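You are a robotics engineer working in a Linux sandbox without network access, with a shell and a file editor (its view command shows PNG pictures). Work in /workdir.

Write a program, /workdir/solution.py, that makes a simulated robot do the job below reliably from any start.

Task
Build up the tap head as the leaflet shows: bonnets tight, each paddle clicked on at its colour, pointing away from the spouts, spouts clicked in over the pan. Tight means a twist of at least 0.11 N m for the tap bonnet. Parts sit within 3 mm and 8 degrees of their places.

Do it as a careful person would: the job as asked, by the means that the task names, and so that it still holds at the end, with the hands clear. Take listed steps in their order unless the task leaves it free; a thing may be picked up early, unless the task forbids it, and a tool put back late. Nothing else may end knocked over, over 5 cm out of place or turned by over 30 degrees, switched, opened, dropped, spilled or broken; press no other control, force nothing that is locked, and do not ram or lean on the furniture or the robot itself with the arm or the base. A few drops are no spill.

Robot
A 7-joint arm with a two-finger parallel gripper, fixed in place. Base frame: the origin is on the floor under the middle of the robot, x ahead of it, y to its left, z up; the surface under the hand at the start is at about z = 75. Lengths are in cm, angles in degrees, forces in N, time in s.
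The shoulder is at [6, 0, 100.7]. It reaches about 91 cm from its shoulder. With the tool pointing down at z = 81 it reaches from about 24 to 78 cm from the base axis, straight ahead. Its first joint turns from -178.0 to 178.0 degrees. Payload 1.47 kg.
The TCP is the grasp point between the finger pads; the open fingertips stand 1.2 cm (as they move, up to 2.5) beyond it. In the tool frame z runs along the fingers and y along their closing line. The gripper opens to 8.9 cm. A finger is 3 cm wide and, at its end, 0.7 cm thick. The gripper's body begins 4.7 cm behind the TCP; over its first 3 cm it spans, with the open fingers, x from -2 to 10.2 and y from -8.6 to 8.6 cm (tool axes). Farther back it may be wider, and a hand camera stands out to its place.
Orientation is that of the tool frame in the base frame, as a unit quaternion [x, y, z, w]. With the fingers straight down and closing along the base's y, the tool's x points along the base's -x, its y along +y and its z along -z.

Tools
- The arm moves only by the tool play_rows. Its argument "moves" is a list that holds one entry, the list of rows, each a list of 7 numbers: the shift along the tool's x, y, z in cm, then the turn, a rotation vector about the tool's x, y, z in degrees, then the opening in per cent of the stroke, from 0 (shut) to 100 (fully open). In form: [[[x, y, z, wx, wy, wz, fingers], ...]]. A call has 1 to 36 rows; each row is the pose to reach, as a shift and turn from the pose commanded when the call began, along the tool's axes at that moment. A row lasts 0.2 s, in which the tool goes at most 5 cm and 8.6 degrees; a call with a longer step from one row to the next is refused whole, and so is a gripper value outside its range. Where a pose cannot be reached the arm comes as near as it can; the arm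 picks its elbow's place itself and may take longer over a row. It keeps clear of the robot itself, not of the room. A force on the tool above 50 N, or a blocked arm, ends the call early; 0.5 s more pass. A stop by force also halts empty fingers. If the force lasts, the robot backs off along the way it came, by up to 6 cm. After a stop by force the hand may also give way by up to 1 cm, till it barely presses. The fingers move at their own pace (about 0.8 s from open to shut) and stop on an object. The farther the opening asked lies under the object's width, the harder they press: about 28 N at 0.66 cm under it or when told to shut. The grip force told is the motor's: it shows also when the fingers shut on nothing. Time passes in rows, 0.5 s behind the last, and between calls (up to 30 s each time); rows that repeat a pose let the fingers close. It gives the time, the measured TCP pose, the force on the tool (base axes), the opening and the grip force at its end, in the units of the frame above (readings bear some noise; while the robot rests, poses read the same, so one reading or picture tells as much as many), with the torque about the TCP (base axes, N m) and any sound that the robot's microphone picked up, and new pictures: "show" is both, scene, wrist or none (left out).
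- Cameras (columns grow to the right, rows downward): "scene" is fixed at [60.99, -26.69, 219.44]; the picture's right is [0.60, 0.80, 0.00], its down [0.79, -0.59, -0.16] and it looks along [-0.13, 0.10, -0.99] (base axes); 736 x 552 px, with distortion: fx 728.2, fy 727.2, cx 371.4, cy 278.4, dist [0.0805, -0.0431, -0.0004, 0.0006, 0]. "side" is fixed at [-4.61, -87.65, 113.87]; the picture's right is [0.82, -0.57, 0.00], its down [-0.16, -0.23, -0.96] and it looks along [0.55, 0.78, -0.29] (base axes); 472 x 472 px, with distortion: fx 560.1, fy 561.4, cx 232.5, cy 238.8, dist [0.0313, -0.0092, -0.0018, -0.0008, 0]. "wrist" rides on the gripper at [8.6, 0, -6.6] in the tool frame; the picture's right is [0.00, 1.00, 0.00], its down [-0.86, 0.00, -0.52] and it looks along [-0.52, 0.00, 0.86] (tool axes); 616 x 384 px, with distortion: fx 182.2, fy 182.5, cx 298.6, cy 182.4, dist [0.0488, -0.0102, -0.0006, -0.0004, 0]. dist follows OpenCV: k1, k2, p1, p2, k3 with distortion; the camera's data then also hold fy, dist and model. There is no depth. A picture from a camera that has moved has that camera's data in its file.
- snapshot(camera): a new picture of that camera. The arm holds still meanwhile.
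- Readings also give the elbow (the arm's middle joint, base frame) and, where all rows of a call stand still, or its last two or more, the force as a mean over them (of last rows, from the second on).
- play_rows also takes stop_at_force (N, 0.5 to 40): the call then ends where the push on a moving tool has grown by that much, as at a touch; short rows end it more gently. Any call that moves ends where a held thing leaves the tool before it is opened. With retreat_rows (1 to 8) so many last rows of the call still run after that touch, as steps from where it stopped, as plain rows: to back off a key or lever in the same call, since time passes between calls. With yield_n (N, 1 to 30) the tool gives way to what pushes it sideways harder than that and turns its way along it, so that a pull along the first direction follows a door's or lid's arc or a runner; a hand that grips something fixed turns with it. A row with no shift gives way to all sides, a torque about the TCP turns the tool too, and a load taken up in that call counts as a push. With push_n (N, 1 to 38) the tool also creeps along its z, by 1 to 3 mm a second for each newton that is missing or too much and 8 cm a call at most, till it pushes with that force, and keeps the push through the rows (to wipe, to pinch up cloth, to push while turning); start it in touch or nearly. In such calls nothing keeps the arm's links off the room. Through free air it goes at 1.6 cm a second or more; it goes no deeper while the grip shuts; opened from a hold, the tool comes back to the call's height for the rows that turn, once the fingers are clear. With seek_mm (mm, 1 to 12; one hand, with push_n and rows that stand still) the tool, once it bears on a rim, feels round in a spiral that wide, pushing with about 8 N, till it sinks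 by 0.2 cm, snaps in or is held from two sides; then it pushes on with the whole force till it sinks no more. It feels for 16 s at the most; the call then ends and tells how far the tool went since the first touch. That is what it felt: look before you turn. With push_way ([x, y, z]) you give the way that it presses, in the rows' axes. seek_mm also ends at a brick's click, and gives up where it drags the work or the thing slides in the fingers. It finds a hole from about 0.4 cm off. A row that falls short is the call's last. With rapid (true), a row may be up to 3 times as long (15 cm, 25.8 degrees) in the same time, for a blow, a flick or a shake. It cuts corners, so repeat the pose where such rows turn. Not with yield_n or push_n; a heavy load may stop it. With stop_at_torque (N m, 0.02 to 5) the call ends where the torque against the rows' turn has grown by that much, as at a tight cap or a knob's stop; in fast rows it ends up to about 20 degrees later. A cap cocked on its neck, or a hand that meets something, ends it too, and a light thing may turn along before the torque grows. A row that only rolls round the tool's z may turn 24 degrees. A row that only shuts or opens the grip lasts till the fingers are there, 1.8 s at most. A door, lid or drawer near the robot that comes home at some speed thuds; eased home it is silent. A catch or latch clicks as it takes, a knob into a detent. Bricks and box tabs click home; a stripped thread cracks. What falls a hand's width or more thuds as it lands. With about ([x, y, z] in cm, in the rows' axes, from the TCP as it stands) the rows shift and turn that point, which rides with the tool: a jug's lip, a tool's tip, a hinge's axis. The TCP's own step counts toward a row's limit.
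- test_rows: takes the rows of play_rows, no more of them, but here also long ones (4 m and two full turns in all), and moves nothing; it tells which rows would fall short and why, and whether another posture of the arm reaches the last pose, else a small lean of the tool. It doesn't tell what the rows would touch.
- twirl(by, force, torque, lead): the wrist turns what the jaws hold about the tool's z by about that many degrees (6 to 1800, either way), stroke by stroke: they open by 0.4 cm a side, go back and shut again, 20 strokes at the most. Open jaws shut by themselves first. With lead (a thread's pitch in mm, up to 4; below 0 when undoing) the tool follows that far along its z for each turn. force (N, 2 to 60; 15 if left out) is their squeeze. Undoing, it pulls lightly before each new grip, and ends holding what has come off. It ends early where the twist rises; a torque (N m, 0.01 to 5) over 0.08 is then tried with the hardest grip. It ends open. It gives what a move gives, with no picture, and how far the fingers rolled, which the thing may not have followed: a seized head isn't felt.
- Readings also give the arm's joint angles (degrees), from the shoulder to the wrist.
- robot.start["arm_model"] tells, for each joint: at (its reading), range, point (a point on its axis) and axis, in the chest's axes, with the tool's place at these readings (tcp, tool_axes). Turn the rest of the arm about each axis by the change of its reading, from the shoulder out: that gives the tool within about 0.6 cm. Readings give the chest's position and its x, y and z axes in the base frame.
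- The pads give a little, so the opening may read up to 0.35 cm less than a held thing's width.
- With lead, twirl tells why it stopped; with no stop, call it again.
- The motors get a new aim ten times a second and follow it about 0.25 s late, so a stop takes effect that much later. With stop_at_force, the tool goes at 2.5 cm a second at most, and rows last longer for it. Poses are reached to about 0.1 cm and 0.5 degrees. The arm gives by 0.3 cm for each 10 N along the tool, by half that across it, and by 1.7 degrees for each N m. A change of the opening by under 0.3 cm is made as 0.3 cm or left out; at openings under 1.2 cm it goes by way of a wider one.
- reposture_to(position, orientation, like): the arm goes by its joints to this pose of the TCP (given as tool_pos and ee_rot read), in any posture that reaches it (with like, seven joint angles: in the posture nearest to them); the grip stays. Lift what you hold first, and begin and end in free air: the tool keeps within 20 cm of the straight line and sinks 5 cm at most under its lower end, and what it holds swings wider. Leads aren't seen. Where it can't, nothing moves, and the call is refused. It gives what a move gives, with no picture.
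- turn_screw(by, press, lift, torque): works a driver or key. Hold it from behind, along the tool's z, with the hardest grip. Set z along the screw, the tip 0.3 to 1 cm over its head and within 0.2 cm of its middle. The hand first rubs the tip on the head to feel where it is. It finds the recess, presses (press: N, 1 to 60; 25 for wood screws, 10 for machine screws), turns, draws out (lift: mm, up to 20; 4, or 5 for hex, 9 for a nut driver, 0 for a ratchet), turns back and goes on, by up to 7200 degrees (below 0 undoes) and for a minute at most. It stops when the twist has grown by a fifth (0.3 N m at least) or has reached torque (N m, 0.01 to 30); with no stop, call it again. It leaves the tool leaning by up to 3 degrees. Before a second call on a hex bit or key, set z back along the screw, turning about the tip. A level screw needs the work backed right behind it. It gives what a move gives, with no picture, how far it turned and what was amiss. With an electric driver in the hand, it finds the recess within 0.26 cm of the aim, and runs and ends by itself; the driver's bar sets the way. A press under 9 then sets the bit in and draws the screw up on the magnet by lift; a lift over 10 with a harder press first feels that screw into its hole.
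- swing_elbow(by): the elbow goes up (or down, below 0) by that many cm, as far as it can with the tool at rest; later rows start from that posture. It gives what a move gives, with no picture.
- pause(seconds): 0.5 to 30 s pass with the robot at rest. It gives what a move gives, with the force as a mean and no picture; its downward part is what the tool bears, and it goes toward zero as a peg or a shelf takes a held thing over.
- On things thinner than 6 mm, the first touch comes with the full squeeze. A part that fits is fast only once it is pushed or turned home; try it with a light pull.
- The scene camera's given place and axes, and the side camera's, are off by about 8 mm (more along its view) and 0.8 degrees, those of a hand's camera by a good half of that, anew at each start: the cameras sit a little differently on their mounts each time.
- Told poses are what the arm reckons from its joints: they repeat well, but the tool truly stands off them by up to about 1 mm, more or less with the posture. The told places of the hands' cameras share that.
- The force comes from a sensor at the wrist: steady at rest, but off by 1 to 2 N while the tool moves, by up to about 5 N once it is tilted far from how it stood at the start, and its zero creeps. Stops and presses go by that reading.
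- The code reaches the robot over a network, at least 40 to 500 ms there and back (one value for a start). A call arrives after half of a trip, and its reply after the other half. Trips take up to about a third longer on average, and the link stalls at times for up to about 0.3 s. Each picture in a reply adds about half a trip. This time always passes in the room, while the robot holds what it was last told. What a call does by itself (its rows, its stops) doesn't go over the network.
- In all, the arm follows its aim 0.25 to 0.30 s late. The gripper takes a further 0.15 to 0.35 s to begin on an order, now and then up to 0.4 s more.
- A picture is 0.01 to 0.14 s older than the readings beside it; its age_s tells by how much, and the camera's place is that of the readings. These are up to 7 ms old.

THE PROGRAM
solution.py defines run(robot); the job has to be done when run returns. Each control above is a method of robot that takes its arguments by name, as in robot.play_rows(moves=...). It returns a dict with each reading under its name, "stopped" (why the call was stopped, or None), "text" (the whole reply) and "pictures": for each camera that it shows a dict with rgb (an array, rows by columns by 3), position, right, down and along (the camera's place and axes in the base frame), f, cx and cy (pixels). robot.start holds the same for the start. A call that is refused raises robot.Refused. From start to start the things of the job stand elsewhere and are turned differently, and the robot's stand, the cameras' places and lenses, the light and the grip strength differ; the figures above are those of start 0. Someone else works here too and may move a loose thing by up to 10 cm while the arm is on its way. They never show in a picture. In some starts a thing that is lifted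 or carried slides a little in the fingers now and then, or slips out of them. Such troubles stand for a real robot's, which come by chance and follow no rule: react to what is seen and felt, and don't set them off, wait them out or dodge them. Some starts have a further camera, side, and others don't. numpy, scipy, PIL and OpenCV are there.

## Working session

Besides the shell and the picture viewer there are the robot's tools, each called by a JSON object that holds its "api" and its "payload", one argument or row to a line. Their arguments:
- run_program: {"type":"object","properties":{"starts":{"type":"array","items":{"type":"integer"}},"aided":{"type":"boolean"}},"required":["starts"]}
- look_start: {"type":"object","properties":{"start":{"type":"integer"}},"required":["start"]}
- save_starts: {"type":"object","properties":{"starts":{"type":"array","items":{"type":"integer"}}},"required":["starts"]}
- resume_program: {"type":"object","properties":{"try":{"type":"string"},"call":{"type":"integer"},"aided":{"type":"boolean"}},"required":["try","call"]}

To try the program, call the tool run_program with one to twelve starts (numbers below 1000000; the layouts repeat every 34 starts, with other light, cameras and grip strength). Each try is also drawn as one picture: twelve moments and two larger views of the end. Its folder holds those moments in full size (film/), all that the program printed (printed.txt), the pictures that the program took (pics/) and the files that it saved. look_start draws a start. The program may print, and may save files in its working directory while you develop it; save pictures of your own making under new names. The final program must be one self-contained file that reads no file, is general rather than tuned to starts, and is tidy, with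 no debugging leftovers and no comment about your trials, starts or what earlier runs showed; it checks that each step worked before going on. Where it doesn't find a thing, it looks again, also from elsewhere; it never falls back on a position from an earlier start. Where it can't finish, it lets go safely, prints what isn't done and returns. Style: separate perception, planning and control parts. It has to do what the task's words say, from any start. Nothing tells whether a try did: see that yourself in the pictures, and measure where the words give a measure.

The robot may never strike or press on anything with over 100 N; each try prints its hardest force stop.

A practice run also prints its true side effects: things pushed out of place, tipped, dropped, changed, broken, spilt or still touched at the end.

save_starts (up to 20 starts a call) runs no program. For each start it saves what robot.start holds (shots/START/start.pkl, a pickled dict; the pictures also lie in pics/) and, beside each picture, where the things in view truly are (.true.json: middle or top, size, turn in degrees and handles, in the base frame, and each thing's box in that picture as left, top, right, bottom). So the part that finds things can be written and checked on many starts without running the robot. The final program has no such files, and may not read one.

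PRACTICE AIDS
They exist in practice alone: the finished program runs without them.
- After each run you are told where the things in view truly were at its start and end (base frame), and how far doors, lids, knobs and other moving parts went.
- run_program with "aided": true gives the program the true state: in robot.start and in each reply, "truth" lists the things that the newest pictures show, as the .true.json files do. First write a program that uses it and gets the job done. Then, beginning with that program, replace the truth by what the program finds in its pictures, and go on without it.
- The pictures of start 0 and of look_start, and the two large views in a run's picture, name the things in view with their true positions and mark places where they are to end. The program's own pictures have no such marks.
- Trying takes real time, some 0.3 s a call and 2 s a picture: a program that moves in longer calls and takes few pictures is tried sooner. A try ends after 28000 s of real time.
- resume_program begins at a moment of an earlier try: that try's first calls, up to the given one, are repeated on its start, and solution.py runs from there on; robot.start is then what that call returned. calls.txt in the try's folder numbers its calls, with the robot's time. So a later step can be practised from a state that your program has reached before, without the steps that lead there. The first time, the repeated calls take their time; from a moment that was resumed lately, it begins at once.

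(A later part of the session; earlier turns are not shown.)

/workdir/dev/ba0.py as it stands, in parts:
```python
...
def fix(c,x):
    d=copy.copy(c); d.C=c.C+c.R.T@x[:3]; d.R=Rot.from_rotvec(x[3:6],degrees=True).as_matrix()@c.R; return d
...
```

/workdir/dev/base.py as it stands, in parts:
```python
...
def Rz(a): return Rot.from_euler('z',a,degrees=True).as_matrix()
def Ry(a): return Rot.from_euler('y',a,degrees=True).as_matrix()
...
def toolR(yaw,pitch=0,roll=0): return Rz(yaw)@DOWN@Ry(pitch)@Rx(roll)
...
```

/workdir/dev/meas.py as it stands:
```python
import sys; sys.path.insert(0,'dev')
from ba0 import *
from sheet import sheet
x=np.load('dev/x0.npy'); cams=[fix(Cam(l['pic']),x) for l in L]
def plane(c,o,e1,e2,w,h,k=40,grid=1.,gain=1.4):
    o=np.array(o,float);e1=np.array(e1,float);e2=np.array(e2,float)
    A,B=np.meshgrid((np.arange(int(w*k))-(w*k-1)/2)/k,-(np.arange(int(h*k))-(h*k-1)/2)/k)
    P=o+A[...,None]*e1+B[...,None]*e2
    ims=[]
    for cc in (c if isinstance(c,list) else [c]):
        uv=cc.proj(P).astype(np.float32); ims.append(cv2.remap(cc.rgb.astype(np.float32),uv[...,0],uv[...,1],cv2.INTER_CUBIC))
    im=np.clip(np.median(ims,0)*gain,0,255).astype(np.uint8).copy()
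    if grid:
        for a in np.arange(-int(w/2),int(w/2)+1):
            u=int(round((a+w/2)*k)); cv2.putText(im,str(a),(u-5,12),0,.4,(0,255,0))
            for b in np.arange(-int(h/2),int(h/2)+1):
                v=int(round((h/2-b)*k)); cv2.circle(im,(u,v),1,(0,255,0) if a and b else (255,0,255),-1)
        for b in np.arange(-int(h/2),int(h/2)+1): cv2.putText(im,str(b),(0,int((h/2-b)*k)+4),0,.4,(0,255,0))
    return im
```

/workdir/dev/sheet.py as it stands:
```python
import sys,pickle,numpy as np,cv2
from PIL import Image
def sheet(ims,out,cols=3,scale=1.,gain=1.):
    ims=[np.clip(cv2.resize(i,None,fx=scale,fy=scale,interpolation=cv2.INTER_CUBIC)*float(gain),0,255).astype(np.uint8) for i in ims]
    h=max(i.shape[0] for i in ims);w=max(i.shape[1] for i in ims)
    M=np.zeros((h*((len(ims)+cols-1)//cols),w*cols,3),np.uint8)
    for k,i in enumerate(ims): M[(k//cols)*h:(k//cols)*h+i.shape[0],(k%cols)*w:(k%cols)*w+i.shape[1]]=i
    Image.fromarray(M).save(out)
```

{"api": "resume_program", "payload": {
  "try": "011_start0",
  "call": 231,
  "aided": true
}}

```text
start 0: the program ran to its end; ended at 477 s after 36 calls; force stops 0; side effects: taps spout hot is still touched; picture: runs/013_start0/film.png
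truly, at the start (base frame, cm): drip pan middle [30.6, 12.1, 76.0], turned -85.0 degrees; drip grille middle [35.7, -28.3, 76.6], turned -120.0 degrees; tap plunger middle [65.9, 25.1, 77.3], turned -10.0 degrees; tap spring middle [62.6, 3.1, 75.7], turned -145.0 degrees; tap plunger middle [61.6, 32.5, 77.3], turned -111.0 degrees; tap spring middle [44.2, 26.0, 75.7], turned 5.0 degrees; tap plunger middle [72.4, 19.0, 77.3], turned -155.0 degrees; tap spring middle [44.4, -13.7, 76.3], turned 55.0 degrees; tap bonnet middle [49.1, 25.0, 75.9], turned -164.0 degrees; red tap paddle middle [43.8, -48.5, 76.0], turned 95.0 degrees; spout middle [48.9, -27.9, 79.3], turned 7.0 degrees; tap bonnet middle [55.0, 29.3, 75.9], turned 49.0 degrees; yellow tap paddle middle [48.4, -37.1, 76.0], turned -102.0 degrees; spout middle [54.8, -27.2, 79.3], turned 7.0 degrees; tap bonnet middle [64.9, 20.2, 75.9], turned -166.0 degrees; blue tap paddle middle [61.5, -37.0, 76.0], turned -120.0 degrees
truly, at the end (base frame, cm): drip pan middle [45.3, -4.1, 76.6], turned -89.0 degrees; drip grille middle [45.3, -4.0, 77.6], turned -90.0 degrees; tap plunger middle [65.9, 25.1, 77.3], turned -10.0 degrees; tap spring middle [62.6, 3.1, 75.7], turned -145.0 degrees; tap plunger middle [72.4, 19.0, 77.3], turned -155.0 degrees; tap spring middle [36.0, -8.0, 75.7], turned 51.0 degrees; tap bonnet middle [49.1, 25.0, 75.9], turned -164.0 degrees; red tap paddle middle [57.3, 4.5, 83.8], turned -89.0 degrees; spout middle [48.7, 4.5, 81.6], turned -89.0 degrees; tap bonnet middle [55.5, 4.5, 81.9], turned 50.0 degrees; yellow tap paddle middle [48.4, -37.1, 76.0], turned -102.0 degrees; spout middle [54.9, -27.2, 79.3], turned 7.0 degrees; tap bonnet middle [64.9, 20.2, 75.9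], turned -166.0 degrees; blue tap paddle middle [61.5, -37.0, 76.0], turned -120.0 degrees; spout middle [60.9, -26.5, 79.3], turned 7.0 degrees; spring holder middle [48.7, 17.5, 75.8], turned -90.0 degrees
[-36.9, 7.7, 6.9, 115.6, -1.6, 57.0, -126.4] [13.69, -5.02, 128.99] 428.3
[-36.9, 7.7, 6.9, 115.6, -1.6, 57.0, -126.4] [13.69, -5.02, 128.99]
grip [48.68, -25.3, 82.56] F [-1.3, -0.1, 0.3] M [0.04, 0.05, 0.0] w 1.01 28.0 mean force: [-0.86, -0.09, 0.31]
{'name': 'spout', 'centre': [48.9, -27.9, 79.3], 'size': [1.6, 7.3, 7.9], 'yaw': 5.0, 'tilt': 4, 'foot_top_z': [75.2, 83.5]}
lift [48.73, -25.53, 86.58] F [-0.1, -0.2, -0.2] M [0.03, -0.01, -0.01] w 1.01 27.7
{'name': 'spout', 'centre': [49.0, -28.1, 83.3], 'size': [1.6, 7.3, 7.9], 'yaw': 5.0, 'tilt': 3, 'foot_top_z': [79.2, 87.5]}
{'name': 'spout', 'centre': [48.6, 4.7, 89.9], 'size': [1.6, 7.3, 7.9], 'yaw': -92.0, 'tilt': 1, 'foot_top_z': [85.9, 93.9]} [-16.5, 0.0, 22.2, 123.3, -0.3, 57.0, 5.7]
down [51.46, 4.35, 85.93] F [-0.1, -0.3, -0.2] M [0.02, -0.01, 0.0] w 1.01 27.6 stopped in row 14: touch
{'name': 'spout', 'centre': [48.7, 4.6, 82.8], 'size': [1.6, 7.3, 7.9], 'yaw': -92.0, 'tilt': 1, 'foot_top_z': [78.8, 86.8]}
seek [51.58, 4.59, 84.86] F [0.3, -1.1, 0.4] M [0.05, -0.04, 0.0] w 1.01 28.1 mean force: [-0.73, -0.21, 5.06] the tool went since the first touch: [0.07, 0.24, 0.01] stopped in row 4: it sank and bears again, or is held from two sides; the commanded pose is now the measured one
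{'name': 'spout', 'centre': [48.7, 4.6, 81.8], 'size': [1.6, 7.3, 7.9], 'yaw': -89.0, 'tilt': 3, 'foot_top_z': [77.8, 85.9]}
push 10 [51.66, 4.6, 84.8] F [-2.5, -1.0, 10.9] M [-0.01, 0.11, 0.0] w 1.01 27.6 mean force: [-2.09, -1.14, 9.13]
push 15 [51.46, 4.4, 84.71] F [-2.5, -3.0, 14.1] M [0.17, -0.07, 0.05] w 1.01 27.7 mean force: [-3.18, -1.55, 13.86] heard: snap
{'name': 'spout', 'centre': [48.7, 4.5, 81.6], 'size': [1.6, 7.3, 7.9], 'yaw': -89.0, 'tilt': 0, 'foot_top_z': [77.7, 85.6]}
```

```bash
cd /workdir
python3 -c "
import sys; sys.path.insert(0,'dev')
from meas import *
L=pickle.load(open('runs/013_start0/log.pkl','rb'))
A=[np.clip(cv2.resize(l['pic']['rgb'][110:300,210:390],None,fx=2,fy=2,interpolation=cv2.INTER_CUBIC)*1.5,0,255).astype(np.uint8) for l in L]
A=np.vstack([np.hstack(A[:5]),np.hstack(A[5:10])])
def toolcam(l):
    c=Cam(l['pic']); c.R=np.array([[0.0008,1,0],[-.8559,0.0008,-.5171],[-.5171,0,.8559]]); c.C=np.array([8.635,0,-6.645]); return fix(c,x)
L2=pickle.load(open('runs/006_start0/log.pkl','rb'))
B=np.hstack([plane(toolcam(l),[1.5,0,0],[0,1,0],[0,0,-1],18,10,50,gain=3) for l in (L2[2],L2[4])])
sheet([np.vstack([A,B])],'v/a.png',1)
"
```

```text
(no output)
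```

View /workdir/v/a.png

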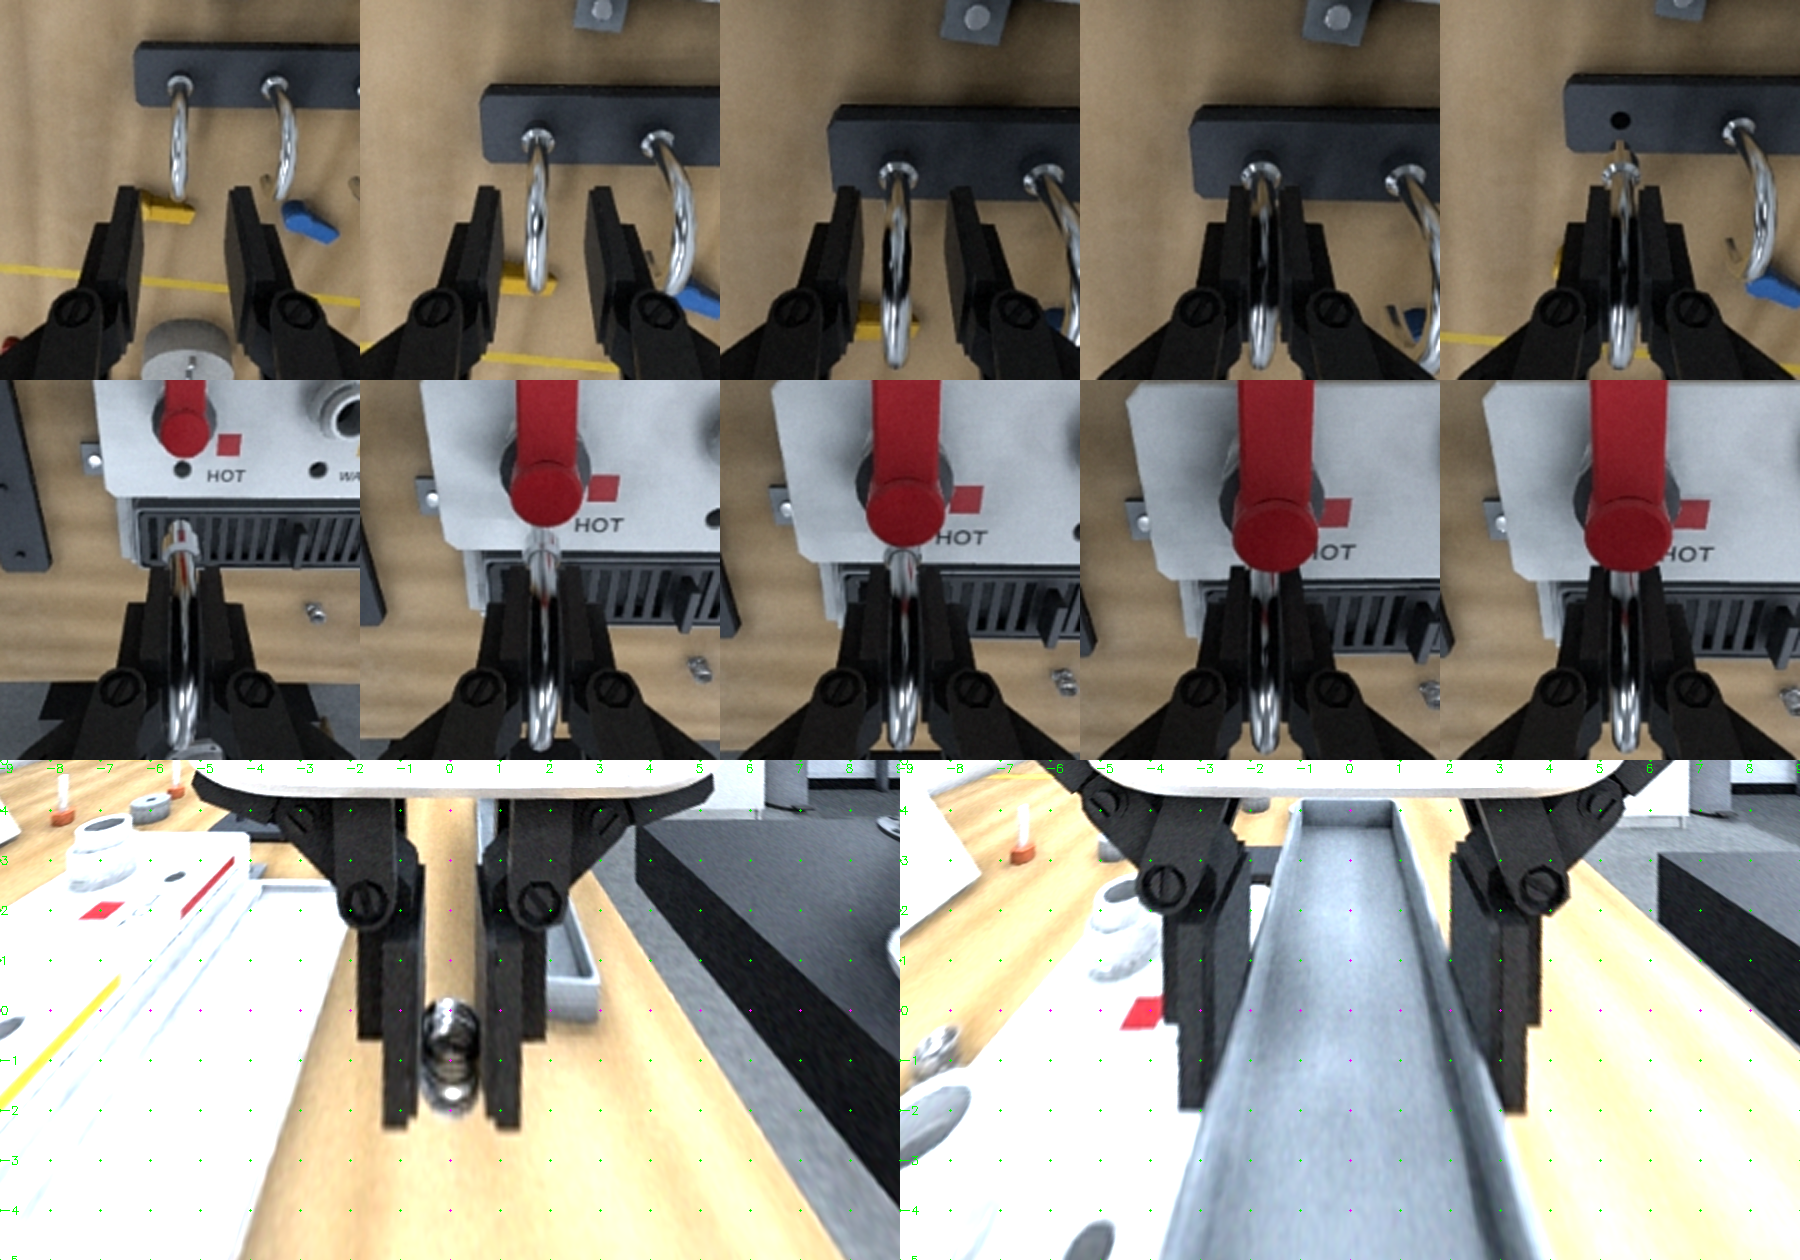

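```bash
cd /workdir; df -h . | tail -1
mkdir -p src; cat > src/00_head.py <<'E'
"""Builds up the dispenser tap head: pan, grille, plungers, springs, bonnets, paddles, spouts.

Lengths are in cm, angles in degrees, forces in N. The file has four parts: geometry,
perception (hand camera), planning (grasps, free places, paths) and control (arm and job).
"""
from dataclasses import dataclass, field, replace

import cv2
import numpy as np
from scipy.optimize import least_squares, minimize
from scipy.spatial.transform import Rotation

# =============================================================================
# Geometry
# =============================================================================

UP = np.array([0.0, 0.0, 1.0])
TOOL_DOWN = np.diag([-1.0, 1.0, -1.0])
BENCH_Z = 75.0
FULL_OPENING = 8.87

# The tap head, in its own frame: origin on the bench under the middle valve,
# x away from the pan, y along the row of valves.
VALVE_YS = (8.5, 0.0, -8.5)
DECK_Z = 4.0
NECK_Z = 6.9
MARK_X, MARK_DY, MARK_SIDE = -2.4, -2.8, 1.4
SOCKET_X, SOCKET_RADIUS = -4.0, 0.55
POCKET_X, POCKET_Z = -10.15, 0.6
COLOURS = ("red", "yellow", "blue")


class Trouble(Exception):
    """A step did not work out."""


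def unit(v):
    return np.asarray(v, float) / np.linalg.norm(v)


def wrap(angle):
    return (angle + 180.0) % 360.0 - 180.0


def heading(v):
    return float(np.degrees(np.arctan2(v[1], v[0])))


def turn(vector):
    """Rotation matrix of a rotation vector in degrees."""
    return cv2.Rodrigues(np.radians(np.asarray(vector, float)))[0]


def turn_vector(matrix):
    return Rotation.from_matrix(matrix).as_rotvec(degrees=True)


def about_z(angle):
    return turn([0.0, 0.0, angle])


def tool_axes(yaw, pitch=0.0):
    """Fingers down; the hand camera trails the heading `yaw` and rises with `pitch`."""
    return about_z(yaw) @ TOOL_DOWN @ turn([0.0, pitch, 0.0])


def fingertip_reach(opening):
    """How far the fingertips stand beyond the TCP: they swing on 5.5 cm links."""
    return float(np.sqrt(5.5 ** 2 - (opening / 2 - 0.89) ** 2)) - 3.0


@dataclass(frozen=True)
class Pose:
    p: np.ndarray
    R: np.ndarray

    @staticmethod
    def flat(x, y, z, yaw=0.0):
        return Pose(np.array([x, y, z], float), about_z(yaw))

    @property
    def yaw(self):
        return heading(self.R[:, 0])

    def at(self, points):
        return np.asarray(points, float) @ self.R.T + self.p

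    def local(self, points):
        return (np.asarray(points, float) - self.p) @ self.R

    def inverse(self):
        return Pose(-self.R.T @ self.p, self.R.T)

    def __matmul__(self, other):
        return Pose(self.at(other.p), self.R @ other.R)

    def shifted(self, offset):
        return Pose(self.p + np.asarray(offset, float), self.R)

    def raised(self, height):
        return self.shifted(height * UP)

    def at_height(self, z):
        return self.raised(z - self.p[2])


def box(x, y, z):
    return np.array([[a, b, c] for a in x for b in y for c in z], float)


def ring(radius, z, count=24):
    a = np.arange(count) * 2 * np.pi / count
    return np.stack([radius * np.cos(a), radius * np.sin(a), np.full(count, float(z))], 1)


def cylinder(radius, low, high):
    return np.vstack([ring(radius, low), ring(radius, high)])


def finger_solids(opening):
    """Convex pieces of the two fingers and their links, in the tool frame."""
    pad, tip = opening / 2, fingertip_reach(opening)
    one = [box((-1.5, 1.5), (pad, pad + 0.7), (tip - 1.8, tip)),
           box((-1.5, 1.5), (pad, pad + 1.15), (tip - 5.4, tip - 1.8)),
           np.vstack([box((-1.8, 1.8), (pad + 0.3, pad + 1.6), (tip - 4.1,)),
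                      box((-1.8, 1.8), (pad + 0.3, pad + 4.3), (tip - 6.4,)),
                      box((-1.8, 1.8), (1.0, max(6.5, pad + 4.3)), (-6.0,))])]
    return one + [solid * [1, -1, 1] for solid in one]


E
cat > src/10_view.py <<'E'
# =============================================================================
# Perception: pictures
# =============================================================================

@dataclass
class Rig:
    """What is known of the hand camera; refined once the tap head has been seen."""
    mount: Pose                                  # the told camera frame in the tool frame
    error: Pose = field(default_factory=lambda: Pose(np.zeros(3), np.eye(3)))
    wood: np.ndarray = None                      # chroma of the bench top
    white: np.ndarray = None                     # chroma of the tap head's deck


def told_camera(picture):
    u, _, vt = np.linalg.svd(np.array([picture["right"], picture["down"], picture["along"]]).T)
    return Pose(np.array(picture["position"], float), u @ vt)


def told_tool(reading):
    return Pose(np.array(reading["tool_pos"], float), Rotation.from_quat(reading["ee_rot"]).as_matrix())


def chroma(rgb):
    """Log ratios red/green and blue/green, which shade and exposure leave alone."""
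    log = np.log(np.asarray(rgb, np.float32) + 6.0)
    return np.stack([log[..., 0] - log[..., 1], log[..., 2] - log[..., 1]], -1)


def ramp(value, zero, one):
    return np.clip((value - zero) / (one - zero), 0.0, 1.0).astype(np.float32)


def lookup(image, pixels, outside=0.0):
    """Bilinear samples of an image at an array of (column, row) positions."""
    flat = np.asarray(pixels, np.float32).reshape(-1, 2)
    count = len(flat)
    grid = np.resize(flat, (count // 1024 + 1, min(count, 1024), 2))
    values = cv2.remap(image, grid, None, cv2.INTER_LINEAR,
                       borderMode=cv2.BORDER_CONSTANT, borderValue=(outside,) * 4)
    values = values.reshape((-1,) + image.shape[2:])[:count]
    return values.reshape(pixels.shape[:-1] + image.shape[2:])


def plane_grid(pose, half_x, half_y, step):
    """Points on the x-y plane of a pose; the first index runs along its x."""
    xs, ys = (np.arange(-round(h / step), round(h / step) + 1) * step for h in (half_x, half_y))
    x, y = np.meshgrid(xs, ys, indexing="ij")
    return pose.at(np.stack([x, y, np.zeros_like(x)], -1))


class View:
    """One picture of the hand camera with its geometry."""

    def __init__(self, picture, opening, rig):
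        self.rgb = np.asarray(picture["rgb"], np.float32)[..., :3]
        self.told = told_camera(picture)
        self.opening, self.rig = opening, rig
        self.focal = np.array([picture["f"], picture.get("fy", picture["f"])], float)
        self.centre = np.array([picture["cx"], picture["cy"]], float)
        self.dist = np.array(picture.get("dist", np.zeros(5)), float)
        self._maps = {}

    @property
    def camera(self):
        return self.told @ self.rig.error

    @property
    def tool(self):
        return self.told @ self.rig.mount.inverse()

    def project(self, points, camera=None):
        q = (camera or self.camera).local(points)
        depth = np.maximum(q[..., 2], 0.1)
        x, y = q[..., 0] / depth, q[..., 1] / depth
        r2 = np.minimum(x * x + y * y, 4.0)
        k1, k2, p1, p2, k3 = self.dist
        gain = 1 + r2 * (k1 + r2 * (k2 + r2 * k3))
        bent = np.stack([x * gain + 2 * p1 * x * y + p2 * (r2 + 2 * x * x),
                         y * gain + p1 * (r2 + 2 * y * y) + 2 * p2 * x * y], -1)
        return np.where(q[..., 2:] > 0.1, np.clip(bent, -20, 20) * self.focal + self.centre, -4000.0)

    def on_level(self, pixels, z):
        """Where the rays through some pixels meet the level z."""
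        bent = (np.asarray(pixels, float).reshape(-1, 1, 2) - self.centre) / self.focal
        straight = cv2.undistortPointsIter(bent, np.eye(3), self.dist, None, None, (3, 30, 1e-6))
        rays = np.c_[straight.reshape(-1, 2), np.ones(len(bent))] @ self.camera.R.T
        return self.camera.p + rays * ((z - self.camera.p[2]) / np.minimum(rays[:, 2:], -1e-3))

    def sample(self, image, points, outside=0.0):
        return lookup(image, self.project(points), outside)

    def paint(self, solids, grow=0):
        """Mask of the pixels that some convex solids cover."""
        mask = np.zeros(self.rgb.shape[:2], np.uint8)
        for solid in solids:
            pixels = self.project(solid)
            pixels = pixels[pixels[:, 0] > -3999]
            if len(pixels) > 2:
                hull = cv2.convexHull(np.round(pixels * 16).astype(np.int32))
                cv2.fillConvexPoly(mask, hull, 1, shift=4)
        return cv2.dilate(mask, np.ones((2 * grow + 1,) * 2, np.uint8))

    def map(self, name):
        """A per-pixel map by its name in PIXEL_MAPS, worked out once."""
        if name not in self._maps:
            self._maps[name] = PIXEL_MAPS[name](self)
        return self._maps[name]


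def open_map(view):
    """1 where the hand itself does not block the picture."""
    body = box((-2.0, 3.9), (-5.5, 5.5), (-4.7, -7.0))
    solids = [view.tool.at(s) for s in finger_solids(view.opening) + [body]]
    return 1.0 - view.paint(solids, 1 if view.rig.wood is not None else 10).astype(np.float32)


PIXEL_MAPS = {
    "open": open_map,
    "chroma": lambda view: chroma(cv2.GaussianBlur(view.rgb, (0, 0), 0.6)),
    "light": lambda view: view.rgb.mean(-1),
}


E
cat > src/20_taphead.py <<'E'
# =============================================================================
# Perception: the tap head, which also serves to calibrate the hand camera
# =============================================================================

@dataclass
class Head:
    pose: Pose
    colours: tuple                               # colour of each valve, in the order of VALVE_YS

    def spot(self, x, y, z):
        return self.pose @ Pose.flat(x, y, z)


def mark_strength(rgb, colour):
    """How strongly pixels show a mark's colour; linear, so that edges stay in place."""
    red, green, blue = np.moveaxis(rgb, -1, 0)
    return {"red": red - green, "yellow": (red + green) / 2 - blue, "blue": blue - red}[colour]


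def mark_candidates(view, colour):
    """Places on the deck's level of small blobs of one colour amid something pale."""
    red, blue = np.moveaxis(view.map("chroma"), -1, 0)
    mask = {"red": (red > 0.45) & (blue > -0.35),
            "yellow": (blue < -0.75) & (red < 0.5),
            "blue": blue - red > 0.65}[colour]
    _, _, stats, centres = cv2.connectedComponentsWithStats(mask.astype(np.uint8))
    pixels = centres[1:][stats[1:, cv2.CC_STAT_AREA] >= 4]
    if not len(pixels):
        return np.empty((0, 3))
    places = view.on_level(pixels, BENCH_Z + DECK_Z)
    around = view.sample(view.map("chroma"), places[:, None] + ring(1.6, 0, 12))
    pale = (np.abs(around[..., 0] - around[..., 1]) < 0.45).mean(1) > 0.7
    return places[pale & (np.linalg.norm(places - view.camera.p, axis=1) < 60)]


def find_head(view, shoulder):
    """The tap head from its three colour marks in a row, or None."""
    found = [mark_candidates(view, colour) for colour in COLOURS]
    best, best_misfit = None, 1.5
    for index in np.ndindex(*(len(places) for places in found)):
        marks = np.array([places[i] for places, i in zip(found, index)])
        middle = marks.mean(0)
        along = np.linalg.svd(marks - middle)[2][0]
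        if np.cross(middle - shoulder, along)[2] < 0:
            along = -along
        order = np.argsort(-(marks @ along))
        misfit = np.linalg.norm(marks[order] - middle - np.outer(VALVE_YS, along), axis=1).max()
        if misfit < best_misfit:
            pose = Pose.flat(*middle, heading(along) - 90) @ Pose.flat(-MARK_X, -MARK_DY, -DECK_Z)
            best, best_misfit = Head(pose, tuple(COLOURS[i] for i in order)), misfit
    return best


def blob_centre(view, spot, strength, area, search):
    """Pixel of the middle of a flat patch of known area near a spot, or None if it isn't whole."""
    step = 0.06
    points = plane_grid(spot, search, search, step)
    pixels = view.project(points)
    value = strength(lookup(view.rgb, pixels))
    value = value - np.median(value)
    peak = np.percentile(value, 100 * (1 - 0.4 * area / (2 * search) ** 2))
    if peak < 12:
        return None
    count, labels, stats, _ = cv2.connectedComponentsWithStats((value > peak / 2).astype(np.uint8))
    label = 1 + np.argmin(np.abs(stats[1:count, cv2.CC_STAT_AREA] * step ** 2 - area))
    sides = stats[label, 2:4] * step
    if abs(stats[label, cv2.CC_STAT_AREA] * step ** 2 / area - 1) > 0.3 or sides.max() > 1.3 * sides.min():
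        return None
    near = cv2.dilate((labels == label).astype(np.uint8), np.ones((7, 7), np.uint8))
    if (lookup(view.map("open"), pixels)[near > 0] < 0.99).any():
        return None
    weight = ramp(value / peak, 0.25, 0.75) * near
    return view.project((points * weight[..., None]).sum((0, 1)) / weight.sum())


def head_features(view, head, search=1.4):
    """(point in the head's frame, pixel) of each colour mark and spout socket that shows whole."""
    wanted = []
    for y, colour in zip(VALVE_YS, head.colours):
        wanted.append(((MARK_X, y + MARK_DY, DECK_Z), lambda rgb, c=colour: mark_strength(rgb, c),
                       MARK_SIDE ** 2, search))
        wanted.append(((SOCKET_X, y, DECK_Z), lambda rgb: -rgb.mean(-1),
                       np.pi * SOCKET_RADIUS ** 2, search - 0.3))
    seen = [(np.array(point), blob_centre(view, head.spot(*point), *how)) for point, *how in wanted]
    return [(point, pixel) for point, pixel in seen if pixel is not None]


def calibrate(views, head, rig):
    """Fits the camera's mounting error and the head's pose together. Gives the misfit in pixels."""
    def unpack(v):
        return Pose(v[:3], turn(v[3:6])), Pose.flat(*v[6:])

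    prior = np.array([0.6, 0.6, 0.8, 0.8, 0.8, 0.8])
    values = np.r_[rig.error.p, turn_vector(rig.error.R), head.pose.p, head.pose.yaw]
    misfit = np.inf
    for search in (2.4, 1.4, 1.4):
        seen = [(view, *map(np.array, zip(*found))) for view in views
                if (found := head_features(view, head, search))]
        if sum(len(points) for _, points, _ in seen) < 2 * len(views):
            return np.inf

        def residuals(v):
            error, pose = unpack(v)
            off = [(view.project(pose.at(points), view.told @ error) - pixels).ravel()
                   for view, points, pixels in seen]
            return np.concatenate(off + [0.3 * v[:6] / prior, [0.3 * (v[8] - BENCH_Z) / 0.15]])

        result = least_squares(residuals, values, loss="soft_l1", f_scale=0.4)
        values, misfit = result.x, float(np.median(np.abs(result.fun)))
        rig.error, head.pose = unpack(values)
    return misfit


def learn_colours(views, head, rig):
    """Takes the chroma of the deck and of the bench from pictures of the head."""
    deck = head.pose.at([[x, y, DECK_Z] for x in (-1, 0, 1) for y in (-12, -4.25, 4.25, 12)])
    bench = plane_grid(head.spot(-8, 0, 0), 18, 35, 1.0).reshape(-1, 3)
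    whites, others = [], []
    for view in views:
        for points, samples in ((deck, whites), (bench, others)):
            samples.append(view.sample(view.map("chroma"), points)[view.sample(view.map("open"), points) > 0.99])
        view.forget()
    rig.white = np.median(np.vstack(whites), 0)
    others = np.vstack(others)
    rig.wood = np.median(others[(others - rig.white) @ [1.0, -1.0] > 0.35], 0)


E
python3 - <<'E'
s=open('/workdir/src/10_view.py').read()
s=s.replace('''        return self._maps[name]

''','''        return self._maps[name]

    def forget(self):
        self._maps.clear()

''')
open('/workdir/src/10_view.py','w').write(s)
E
cat > src/50_kin.py <<'E'
# =============================================================================
# Planning: the arm's reach and its paths
# =============================================================================

class Kinematics:
    """The arm as robot.start describes it, taken with its elbow up."""

    def __init__(self, start):
        model = start["arm_model"]
        chest = Pose(np.array(start["chest position"], float), np.array(start["chest axes"], float).T)
        self.zero = np.array(model["at"], float)
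        self.limits = np.array(model["range"], float)
        self.points = chest.at(model["point"])
        self.axes = np.array(model["axis"], float) @ chest.R.T
        self.tool = chest @ Pose(np.array(model["tcp"], float), np.array(model["tool_axes"], float).T)
        self.shoulder = self.points[0]

    def forward(self, angles):
        """The tool's pose, and each joint's point and axis."""
        moved = Pose(np.zeros(3), np.eye(3))
        points, axes = [], []
        for point, axis, change in zip(self.points, self.axes, angles - self.zero):
            points.append(moved.at(point))
            axes.append(moved.R @ axis)
            rotation = turn(axis * change)
            moved = moved @ Pose(point - rotation @ point, rotation)
        return moved @ self.tool, np.array(points), np.array(axes)

    def polar(self, pose):
        """[radius, azimuth, height, lean x, lean y, twist] of a tool pose, seen from the shoulder."""
        offset = pose.p - self.shoulder
        azimuth = heading(offset)
        R = about_z(-azimuth) @ pose.R
        across = np.cross(-UP, R[:, 2])
        lean = np.degrees(np.arctan2(np.linalg.norm(across), -R[2, 2])) * across / (np.linalg.norm(across) + 1e-12)
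        twist = heading((turn(-lean) @ R @ TOOL_DOWN)[:, 0]) % 360
        return np.array([np.hypot(*offset[:2]), azimuth, pose.p[2], lean[0], lean[1], twist])

    def from_polar(self, values):
        radius, azimuth, z, lean_x, lean_y, twist = values
        swing = about_z(azimuth)
        return Pose(np.r_[(self.shoulder + radius * swing[:, 0])[:2], z],
                    swing @ turn([lean_x, lean_y, 0.0]) @ tool_axes(twist))

    def solve(self, pose):
        """Joint angles for a pose, clear of the joints' ends and of full stretch, or None."""
        radius, azimuth, *_, twist = self.polar(pose)
        angles = np.array([azimuth, radius - 35.0, 0.0, 190.0 - 1.6 * radius, 0.0, 55.0, 180.0 - twist])
        freedom = np.array([1.0, 1.0, 0.2, 1.0, 1.0, 1.0, 1.0])
        for _ in range(25):
            tool, points, axes = self.forward(angles)
            error = np.r_[pose.p - tool.p, 20 * np.radians(turn_vector(pose.R @ tool.R.T))]
            if np.linalg.norm(error) < 0.1:
                inside = (angles > self.limits[:, 0] + 7) & (angles < self.limits[:, 1] - 7)
                return angles if inside.all() and angles[3] > 38 and abs(angles[4]) < 100 else None
            jacobian = np.hstack([np.cross(axes, tool.p - points), 20 * axes]).T * freedom
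            step = np.degrees(jacobian.T @ np.linalg.solve(jacobian @ jacobian.T + 0.5 * np.eye(6), error))
            angles = angles + freedom * step * min(1.0, 25 / np.abs(step).max())
        return None

    def reaches(self, *poses):
        return all(self.solve(pose) is not None for pose in poses)

    def arc(self, start, goal, wrist):
        """Poses along a sweep round the shoulder that keeps the wrist within its range."""
        a, b = self.polar(start), self.polar(goal)
        a[5] += 360 * round((180 - wrist - a[5]) / 360)
        b[1] = a[1] + wrap(b[1] - a[1])
        size = np.abs(b - a)
        count = 1 + int(size @ [1 / 2, max(a[0], b[0]) / 110, 1 / 2, 1 / 3, 1 / 3, 1 / 3])
        return [self.from_polar(a + (b - a) * k / count) for k in range(1, count + 1)]


def line(start, goal, step=2.0):
    """Poses along a straight move."""
    shift, spin = goal.p - start.p, turn_vector(goal.R @ start.R.T)
    count = 1 + int(max(np.linalg.norm(shift) / step, np.linalg.norm(spin) / 3.0))
    return [Pose(start.p + shift * k / count, turn(spin * k / count) @ start.R) for k in range(1, count + 1)]


E
cat > src/70_arm.py <<'E'
# =============================================================================
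# Control: the arm
# =============================================================================

class Arm:
    """Turns poses in the base frame into calls of the robot, and keeps track of what it was told."""

    def __init__(self, robot):
        self.robot = robot
        self.reading = robot.start
        self.kinematics = Kinematics(robot.start)
        self.aim = told_tool(robot.start)
        self.grip = FULL_OPENING
        self.mounts = [self.aim.inverse() @ told_camera(robot.start["pictures"]["wrist"])]
        self.rig = Rig(self.mounts[0])
        self.bumped = False

    @property
    def pose(self):
        return told_tool(self.reading)

    @property
    def opening(self):
        return self.reading["opening"]

    @property
    def force(self):
        return np.array(self.reading.get("mean force", self.reading["ft_force"]), float)

    def look(self):
        picture = self.robot.snapshot(camera="wrist")["pictures"]["wrist"]
        return View(picture, self.opening, self.rig)

    def average_mount(self, view):
        """Evens out the noise of the tool readings in the camera's told mount."""
        self.mounts.append(self.pose.inverse() @ view.told)
        self.rig.mount = Pose(np.mean([m.p for m in self.mounts], 0),
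                              Rotation.from_matrix([m.R for m in self.mounts]).mean().as_matrix())

    def row(self, pose):
        relative = self.aim.inverse() @ pose
        return np.r_[relative.p, turn_vector(relative.R), np.clip(100 * self.grip / FULL_OPENING, 0, 100)]

    def play(self, poses, **options):
        """One call of play_rows. True if it ran to its end."""
        self.reading = self.robot.play_rows(moves=[[self.row(pose).tolist() for pose in poses]], **options)
        stopped = bool(self.reading["stopped"])
        self.aim = self.pose if stopped or "push_n" in options or "yield_n" in options else poses[-1]
        return not stopped

    def follow(self, poses, speed=4.6):
        """Runs through a path in free air in few calls; a pose given twice is a corner to be met."""
        path = list(poses)
        while path:
            rows, last = [], np.zeros(6)
            while path and len(rows) < 35 and np.linalg.norm(last[3:]) < 150:
                pose = path.pop(0)
                while path and path[0] is not pose and (not rows or rows[-1] is not pose):
                    step = self.row(path[0])[:6] - last
                    if np.linalg.norm(step[:3]) > speed or np.linalg.norm(step[3:]) > 8.0:
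                        break
                    pose = path.pop(0)
                rows.append(pose)
                last = self.row(pose)[:6]
            if not self.play(rows + rows[-1:] * (not path)):
                raise Trouble("the arm was stopped: " + str(self.reading["stopped"]))
            off = self.aim.inverse() @ self.pose
            if np.linalg.norm(off.p) > 0.3 or np.linalg.norm(turn_vector(off.R)) > 0.8:
                self.aim = self.pose
                if np.linalg.norm(off.p) > 1.5 or np.linalg.norm(turn_vector(off.R)) > 5:
                    raise Trouble("the arm fell short of a pose")

    def move(self, goal, speed=4.6):
        self.follow(line(self.aim, goal, min(speed, 2.0) / 1.01), speed)

    def travel(self, goal, height):
        """Up to a safe height, round to the goal and down to it."""
        start = self.aim.at_height(max(height, self.aim.p[2]))
        above = goal.at_height(max(height, goal.p[2]))
        path = []
        if start.p[2] > self.aim.p[2] + 0.01:
            path += line(self.aim, start)
            path += path[-1:]
        path += self.kinematics.arc(start, above, self.reading["joint angles"][6])
        if above.p[2] > goal.p[2] + 0.01:
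            path += path[-1:] + line(above, goal)
        self.follow(path)


E
cat > src/80_job.py <<'E'
class Job:
    def __init__(self, robot):
        self.arm = Arm(robot)
        self.kin = self.arm.kinematics
        self.rig = self.arm.rig
        self.head = None

    def viewpoint(self, camera_place, pitch):
        """A reachable tool pose that has the hand camera at a place, or as near it as can be."""
        outward = unit((camera_place - self.kin.shoulder) * [1, 1, 0])
        for shift in (0, -3, 3, -6, 6, -10, 10, -15, 15, -20, -26):
            for lean in (pitch, pitch - 12, pitch + 12, pitch - 24):
                R = tool_axes(heading(outward) + 180, lean)
                pose = Pose(camera_place + shift * outward - R @ self.rig.mount.p, R)
                if self.kin.reaches(pose):
                    return pose
        raise Trouble("no pose to look from")

    def locate_head(self):
        azimuth = heading(self.arm.pose.p - self.kin.shoulder)
        for swing in (None, 0, -35, 35, -70, 70, -105, 105):
            if swing is not None:
                place = self.kin.shoulder + about_z(azimuth + swing)[:, 0] * 44
                self.arm.travel(self.viewpoint(np.r_[place[:2], BENCH_Z + 36], 25), BENCH_Z + 26)
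            self.head = find_head(self.arm.look(), self.kin.shoulder)
            if self.head and self.calibrate():
                return
        raise Trouble("the tap head was not found")

    def calibrate(self):
        views = []
        for yaw, pitch, distance in ((180, 20, 24), (60, 0, 21), (100, 25, 19), (140, -15, 22), (180, 0, 19),
                                     (220, -15, 22), (260, 25, 19), (300, 0, 21)):
            R = tool_axes(self.head.pose.yaw + yaw, pitch)
            camera = self.head.pose.at([-4.0, -1.4, DECK_Z]) - distance * (R @ self.rig.mount.R[:, 2])
            pose = Pose(camera - R @ self.rig.mount.p, R)
            if not self.kin.reaches(pose):
                continue
            self.arm.travel(pose, BENCH_Z + (14 if views else 26))
            views.append(self.arm.look())
            self.arm.average_mount(views[-1])
            if len(views) == 1:
                self.head = find_head(views[0], self.kin.shoulder)
                if not self.head:
                    return False
        misfit = calibrate(views, self.head, self.rig)
        print("calib", misfit, self.rig.error.p.round(3), turn_vector(self.rig.error.R).round(2), self.head.pose.p.round(2), round(self.head.pose.yaw, 2), len(views))
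        if len(views) < 5 or misfit > 0.6:
            return False
        learn_colours(views, self.head, self.rig)
        return True

    def survey(self):
        views = []
        for x, pitch, ys in ((3, 25, (-42, -21, 0, 21, 42)), (-16, 10, (42, 21, 0, -21, -42))):
            for y in ys:
                self.arm.travel(self.viewpoint(self.head.pose.at([x, y, 27]), pitch), BENCH_Z + 17)
                views.append(self.arm.look())
        return views


def run(robot):
    job = Job(robot)
    job.locate_head()
    job.survey()
E
cat > dev/shim.py <<'E'


# ---- development recorder (not part of the final program) ----
import pickle as _pickle, time as _time, traceback as _tb, sys as _sys
class _Recorder:
    def __init__(self, robot):
        self._r = robot; self.start = robot.start; self.Refused = robot.Refused
        self.log = [("start", {}, self._pack(robot.start), "")]
    def _pack(self, r):
        r = dict(r)
        r["pictures"] = {c: {**p, "rgb": cv2.imencode(".png", np.asarray(p["rgb"]))[1]} for c, p in (r.get("pictures") or {}).items()}
        return r
    def __getattr__(self, name):
        def call(**kw):
            r = getattr(self._r, name)(**kw)
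            where = ">".join(f.name for f in _tb.extract_stack()[:-1] if f.filename.endswith("solution.py"))
            self.log.append((name, kw, self._pack(r), where))
            return r
        return call
_run = run
def run(robot):
    rec = _Recorder(robot); t = _time.time()
    import builtins, io
    lines = []; real = builtins.print
    def quiet(*a, **k):
        s = io.StringIO(); real(*a, file=s, **k); lines.append(f"[{len(rec.log)-1}] " + s.getvalue())
    builtins.print = quiet
    try:
        _run(rec)
    finally:
        builtins.print = real
        _pickle.dump(rec.log, open("log.pkl", "wb")); open("out.txt", "w").write("".join(lines))
        print("real", round(_time.time() - t), "cpu", round(_time.process_time()), "|", lines[-1][:200] if lines else "")
E
cat > dev/build.py <<'E'
import glob,sys
s=''.join(open(f).read() for f in sorted(glob.glob('/workdir/src/*.py')))
open('/workdir/dev/sol.py','w').write(s)
if 'lib' not in sys.argv:
    for a in sys.argv[1:]:
        if a.endswith('.py'): s+='\n'+open(a).read()
    if 'final' not in sys.argv: s+=open('/workdir/dev/shim.py').read()
    open('/workdir/solution.py','w').write(s)
E
python3 dev/build.py; cat > /tmp/t.py <<'E'
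import sys,pickle,time; sys.path.insert(0,'dev')
from sol import *
for s in range(34):
    st=pickle.load(open(f'shots/{s}/start.pkl','rb'))
    class R: start=st
    a=Arm(R); v=View(st['pictures']['wrist'],8.87,a.rig); t=time.time(); h=find_head(v,a.kinematics.shoulder)
    print(s,None if h is None else (h.pose.p.round(0)[:2],round(h.pose.yaw),h.colours[0]),end='; ')
k=a.kinematics; t=time.time()
for r in (20,24,30,50,70,75,77,80): print(r,[None if (q:=k.solve(Pose(np.array([r,0,77.5]),tool_axes(180,p)))) is None else q.round()[[1,3,5]] for p in (0,30,58)])
print(time.time()-t)
E
python3 /tmp/t.py
```

```text
/dev/vda        252G  1.7G   80G   3% /
0 (array([55., -4.]), 0, 'red'); 1 (array([50., 11.]), 0, 'red'); 2 (array([55., 11.]), 0, 'red'); 3 (array([55.,  6.]), 0, 'red'); 4 (array([50.,  6.]), 0, 'red'); 5 None; 6 None; 7 None; 8 None; 9 (array([56.,  1.]), 0, 'red'); 10 None; 11 (array([56., 16.]), 0, 'red'); 12 (array([56.,  6.]), 0, 'red'); 13 None; 14 (array([50., -5.]), 0, 'red'); 15 (array([55.,  0.]), 0, 'red'); 16 None; 17 (array([49., 43.]), 45, 'red'); 18 (array([55.,  1.]), 0, 'red'); 19 None; 20 (array([35., 51.]), 45, 'red'); 21 None; 22 None; 23 None; 24 (array([42., 43.]), 45, 'red'); 25 None; 26 None; 27 (array([56.,  6.]), 0, 'red'); 28 None; 29 (array([56.,  5.]), 0, 'red'); 30 None; 31 None; 32 None; 33 (array([55., -3.]), 0, 'red'); 20 [None, None, None]
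24 [None, None, None]
30 [None, None, None]
50 [array([ 14., 135.,  30.]), array([ 14., 157., -22.]), array([ 42., 158., -78.])]
70 [array([46., 83., 52.]), array([ 36., 114.,  -1.]), array([ 48., 122., -48.])]
75 [array([58., 61., 61.]), array([ 43., 102.,   5.]), array([ 52., 110., -41.])]
77 [array([65., 48., 67.]), array([46., 96.,  8.]), array([ 54., 106., -38.])]
80 [None, array([51., 86., 13.]), array([ 58.,  98., -33.])]
0.04140925407409668
```

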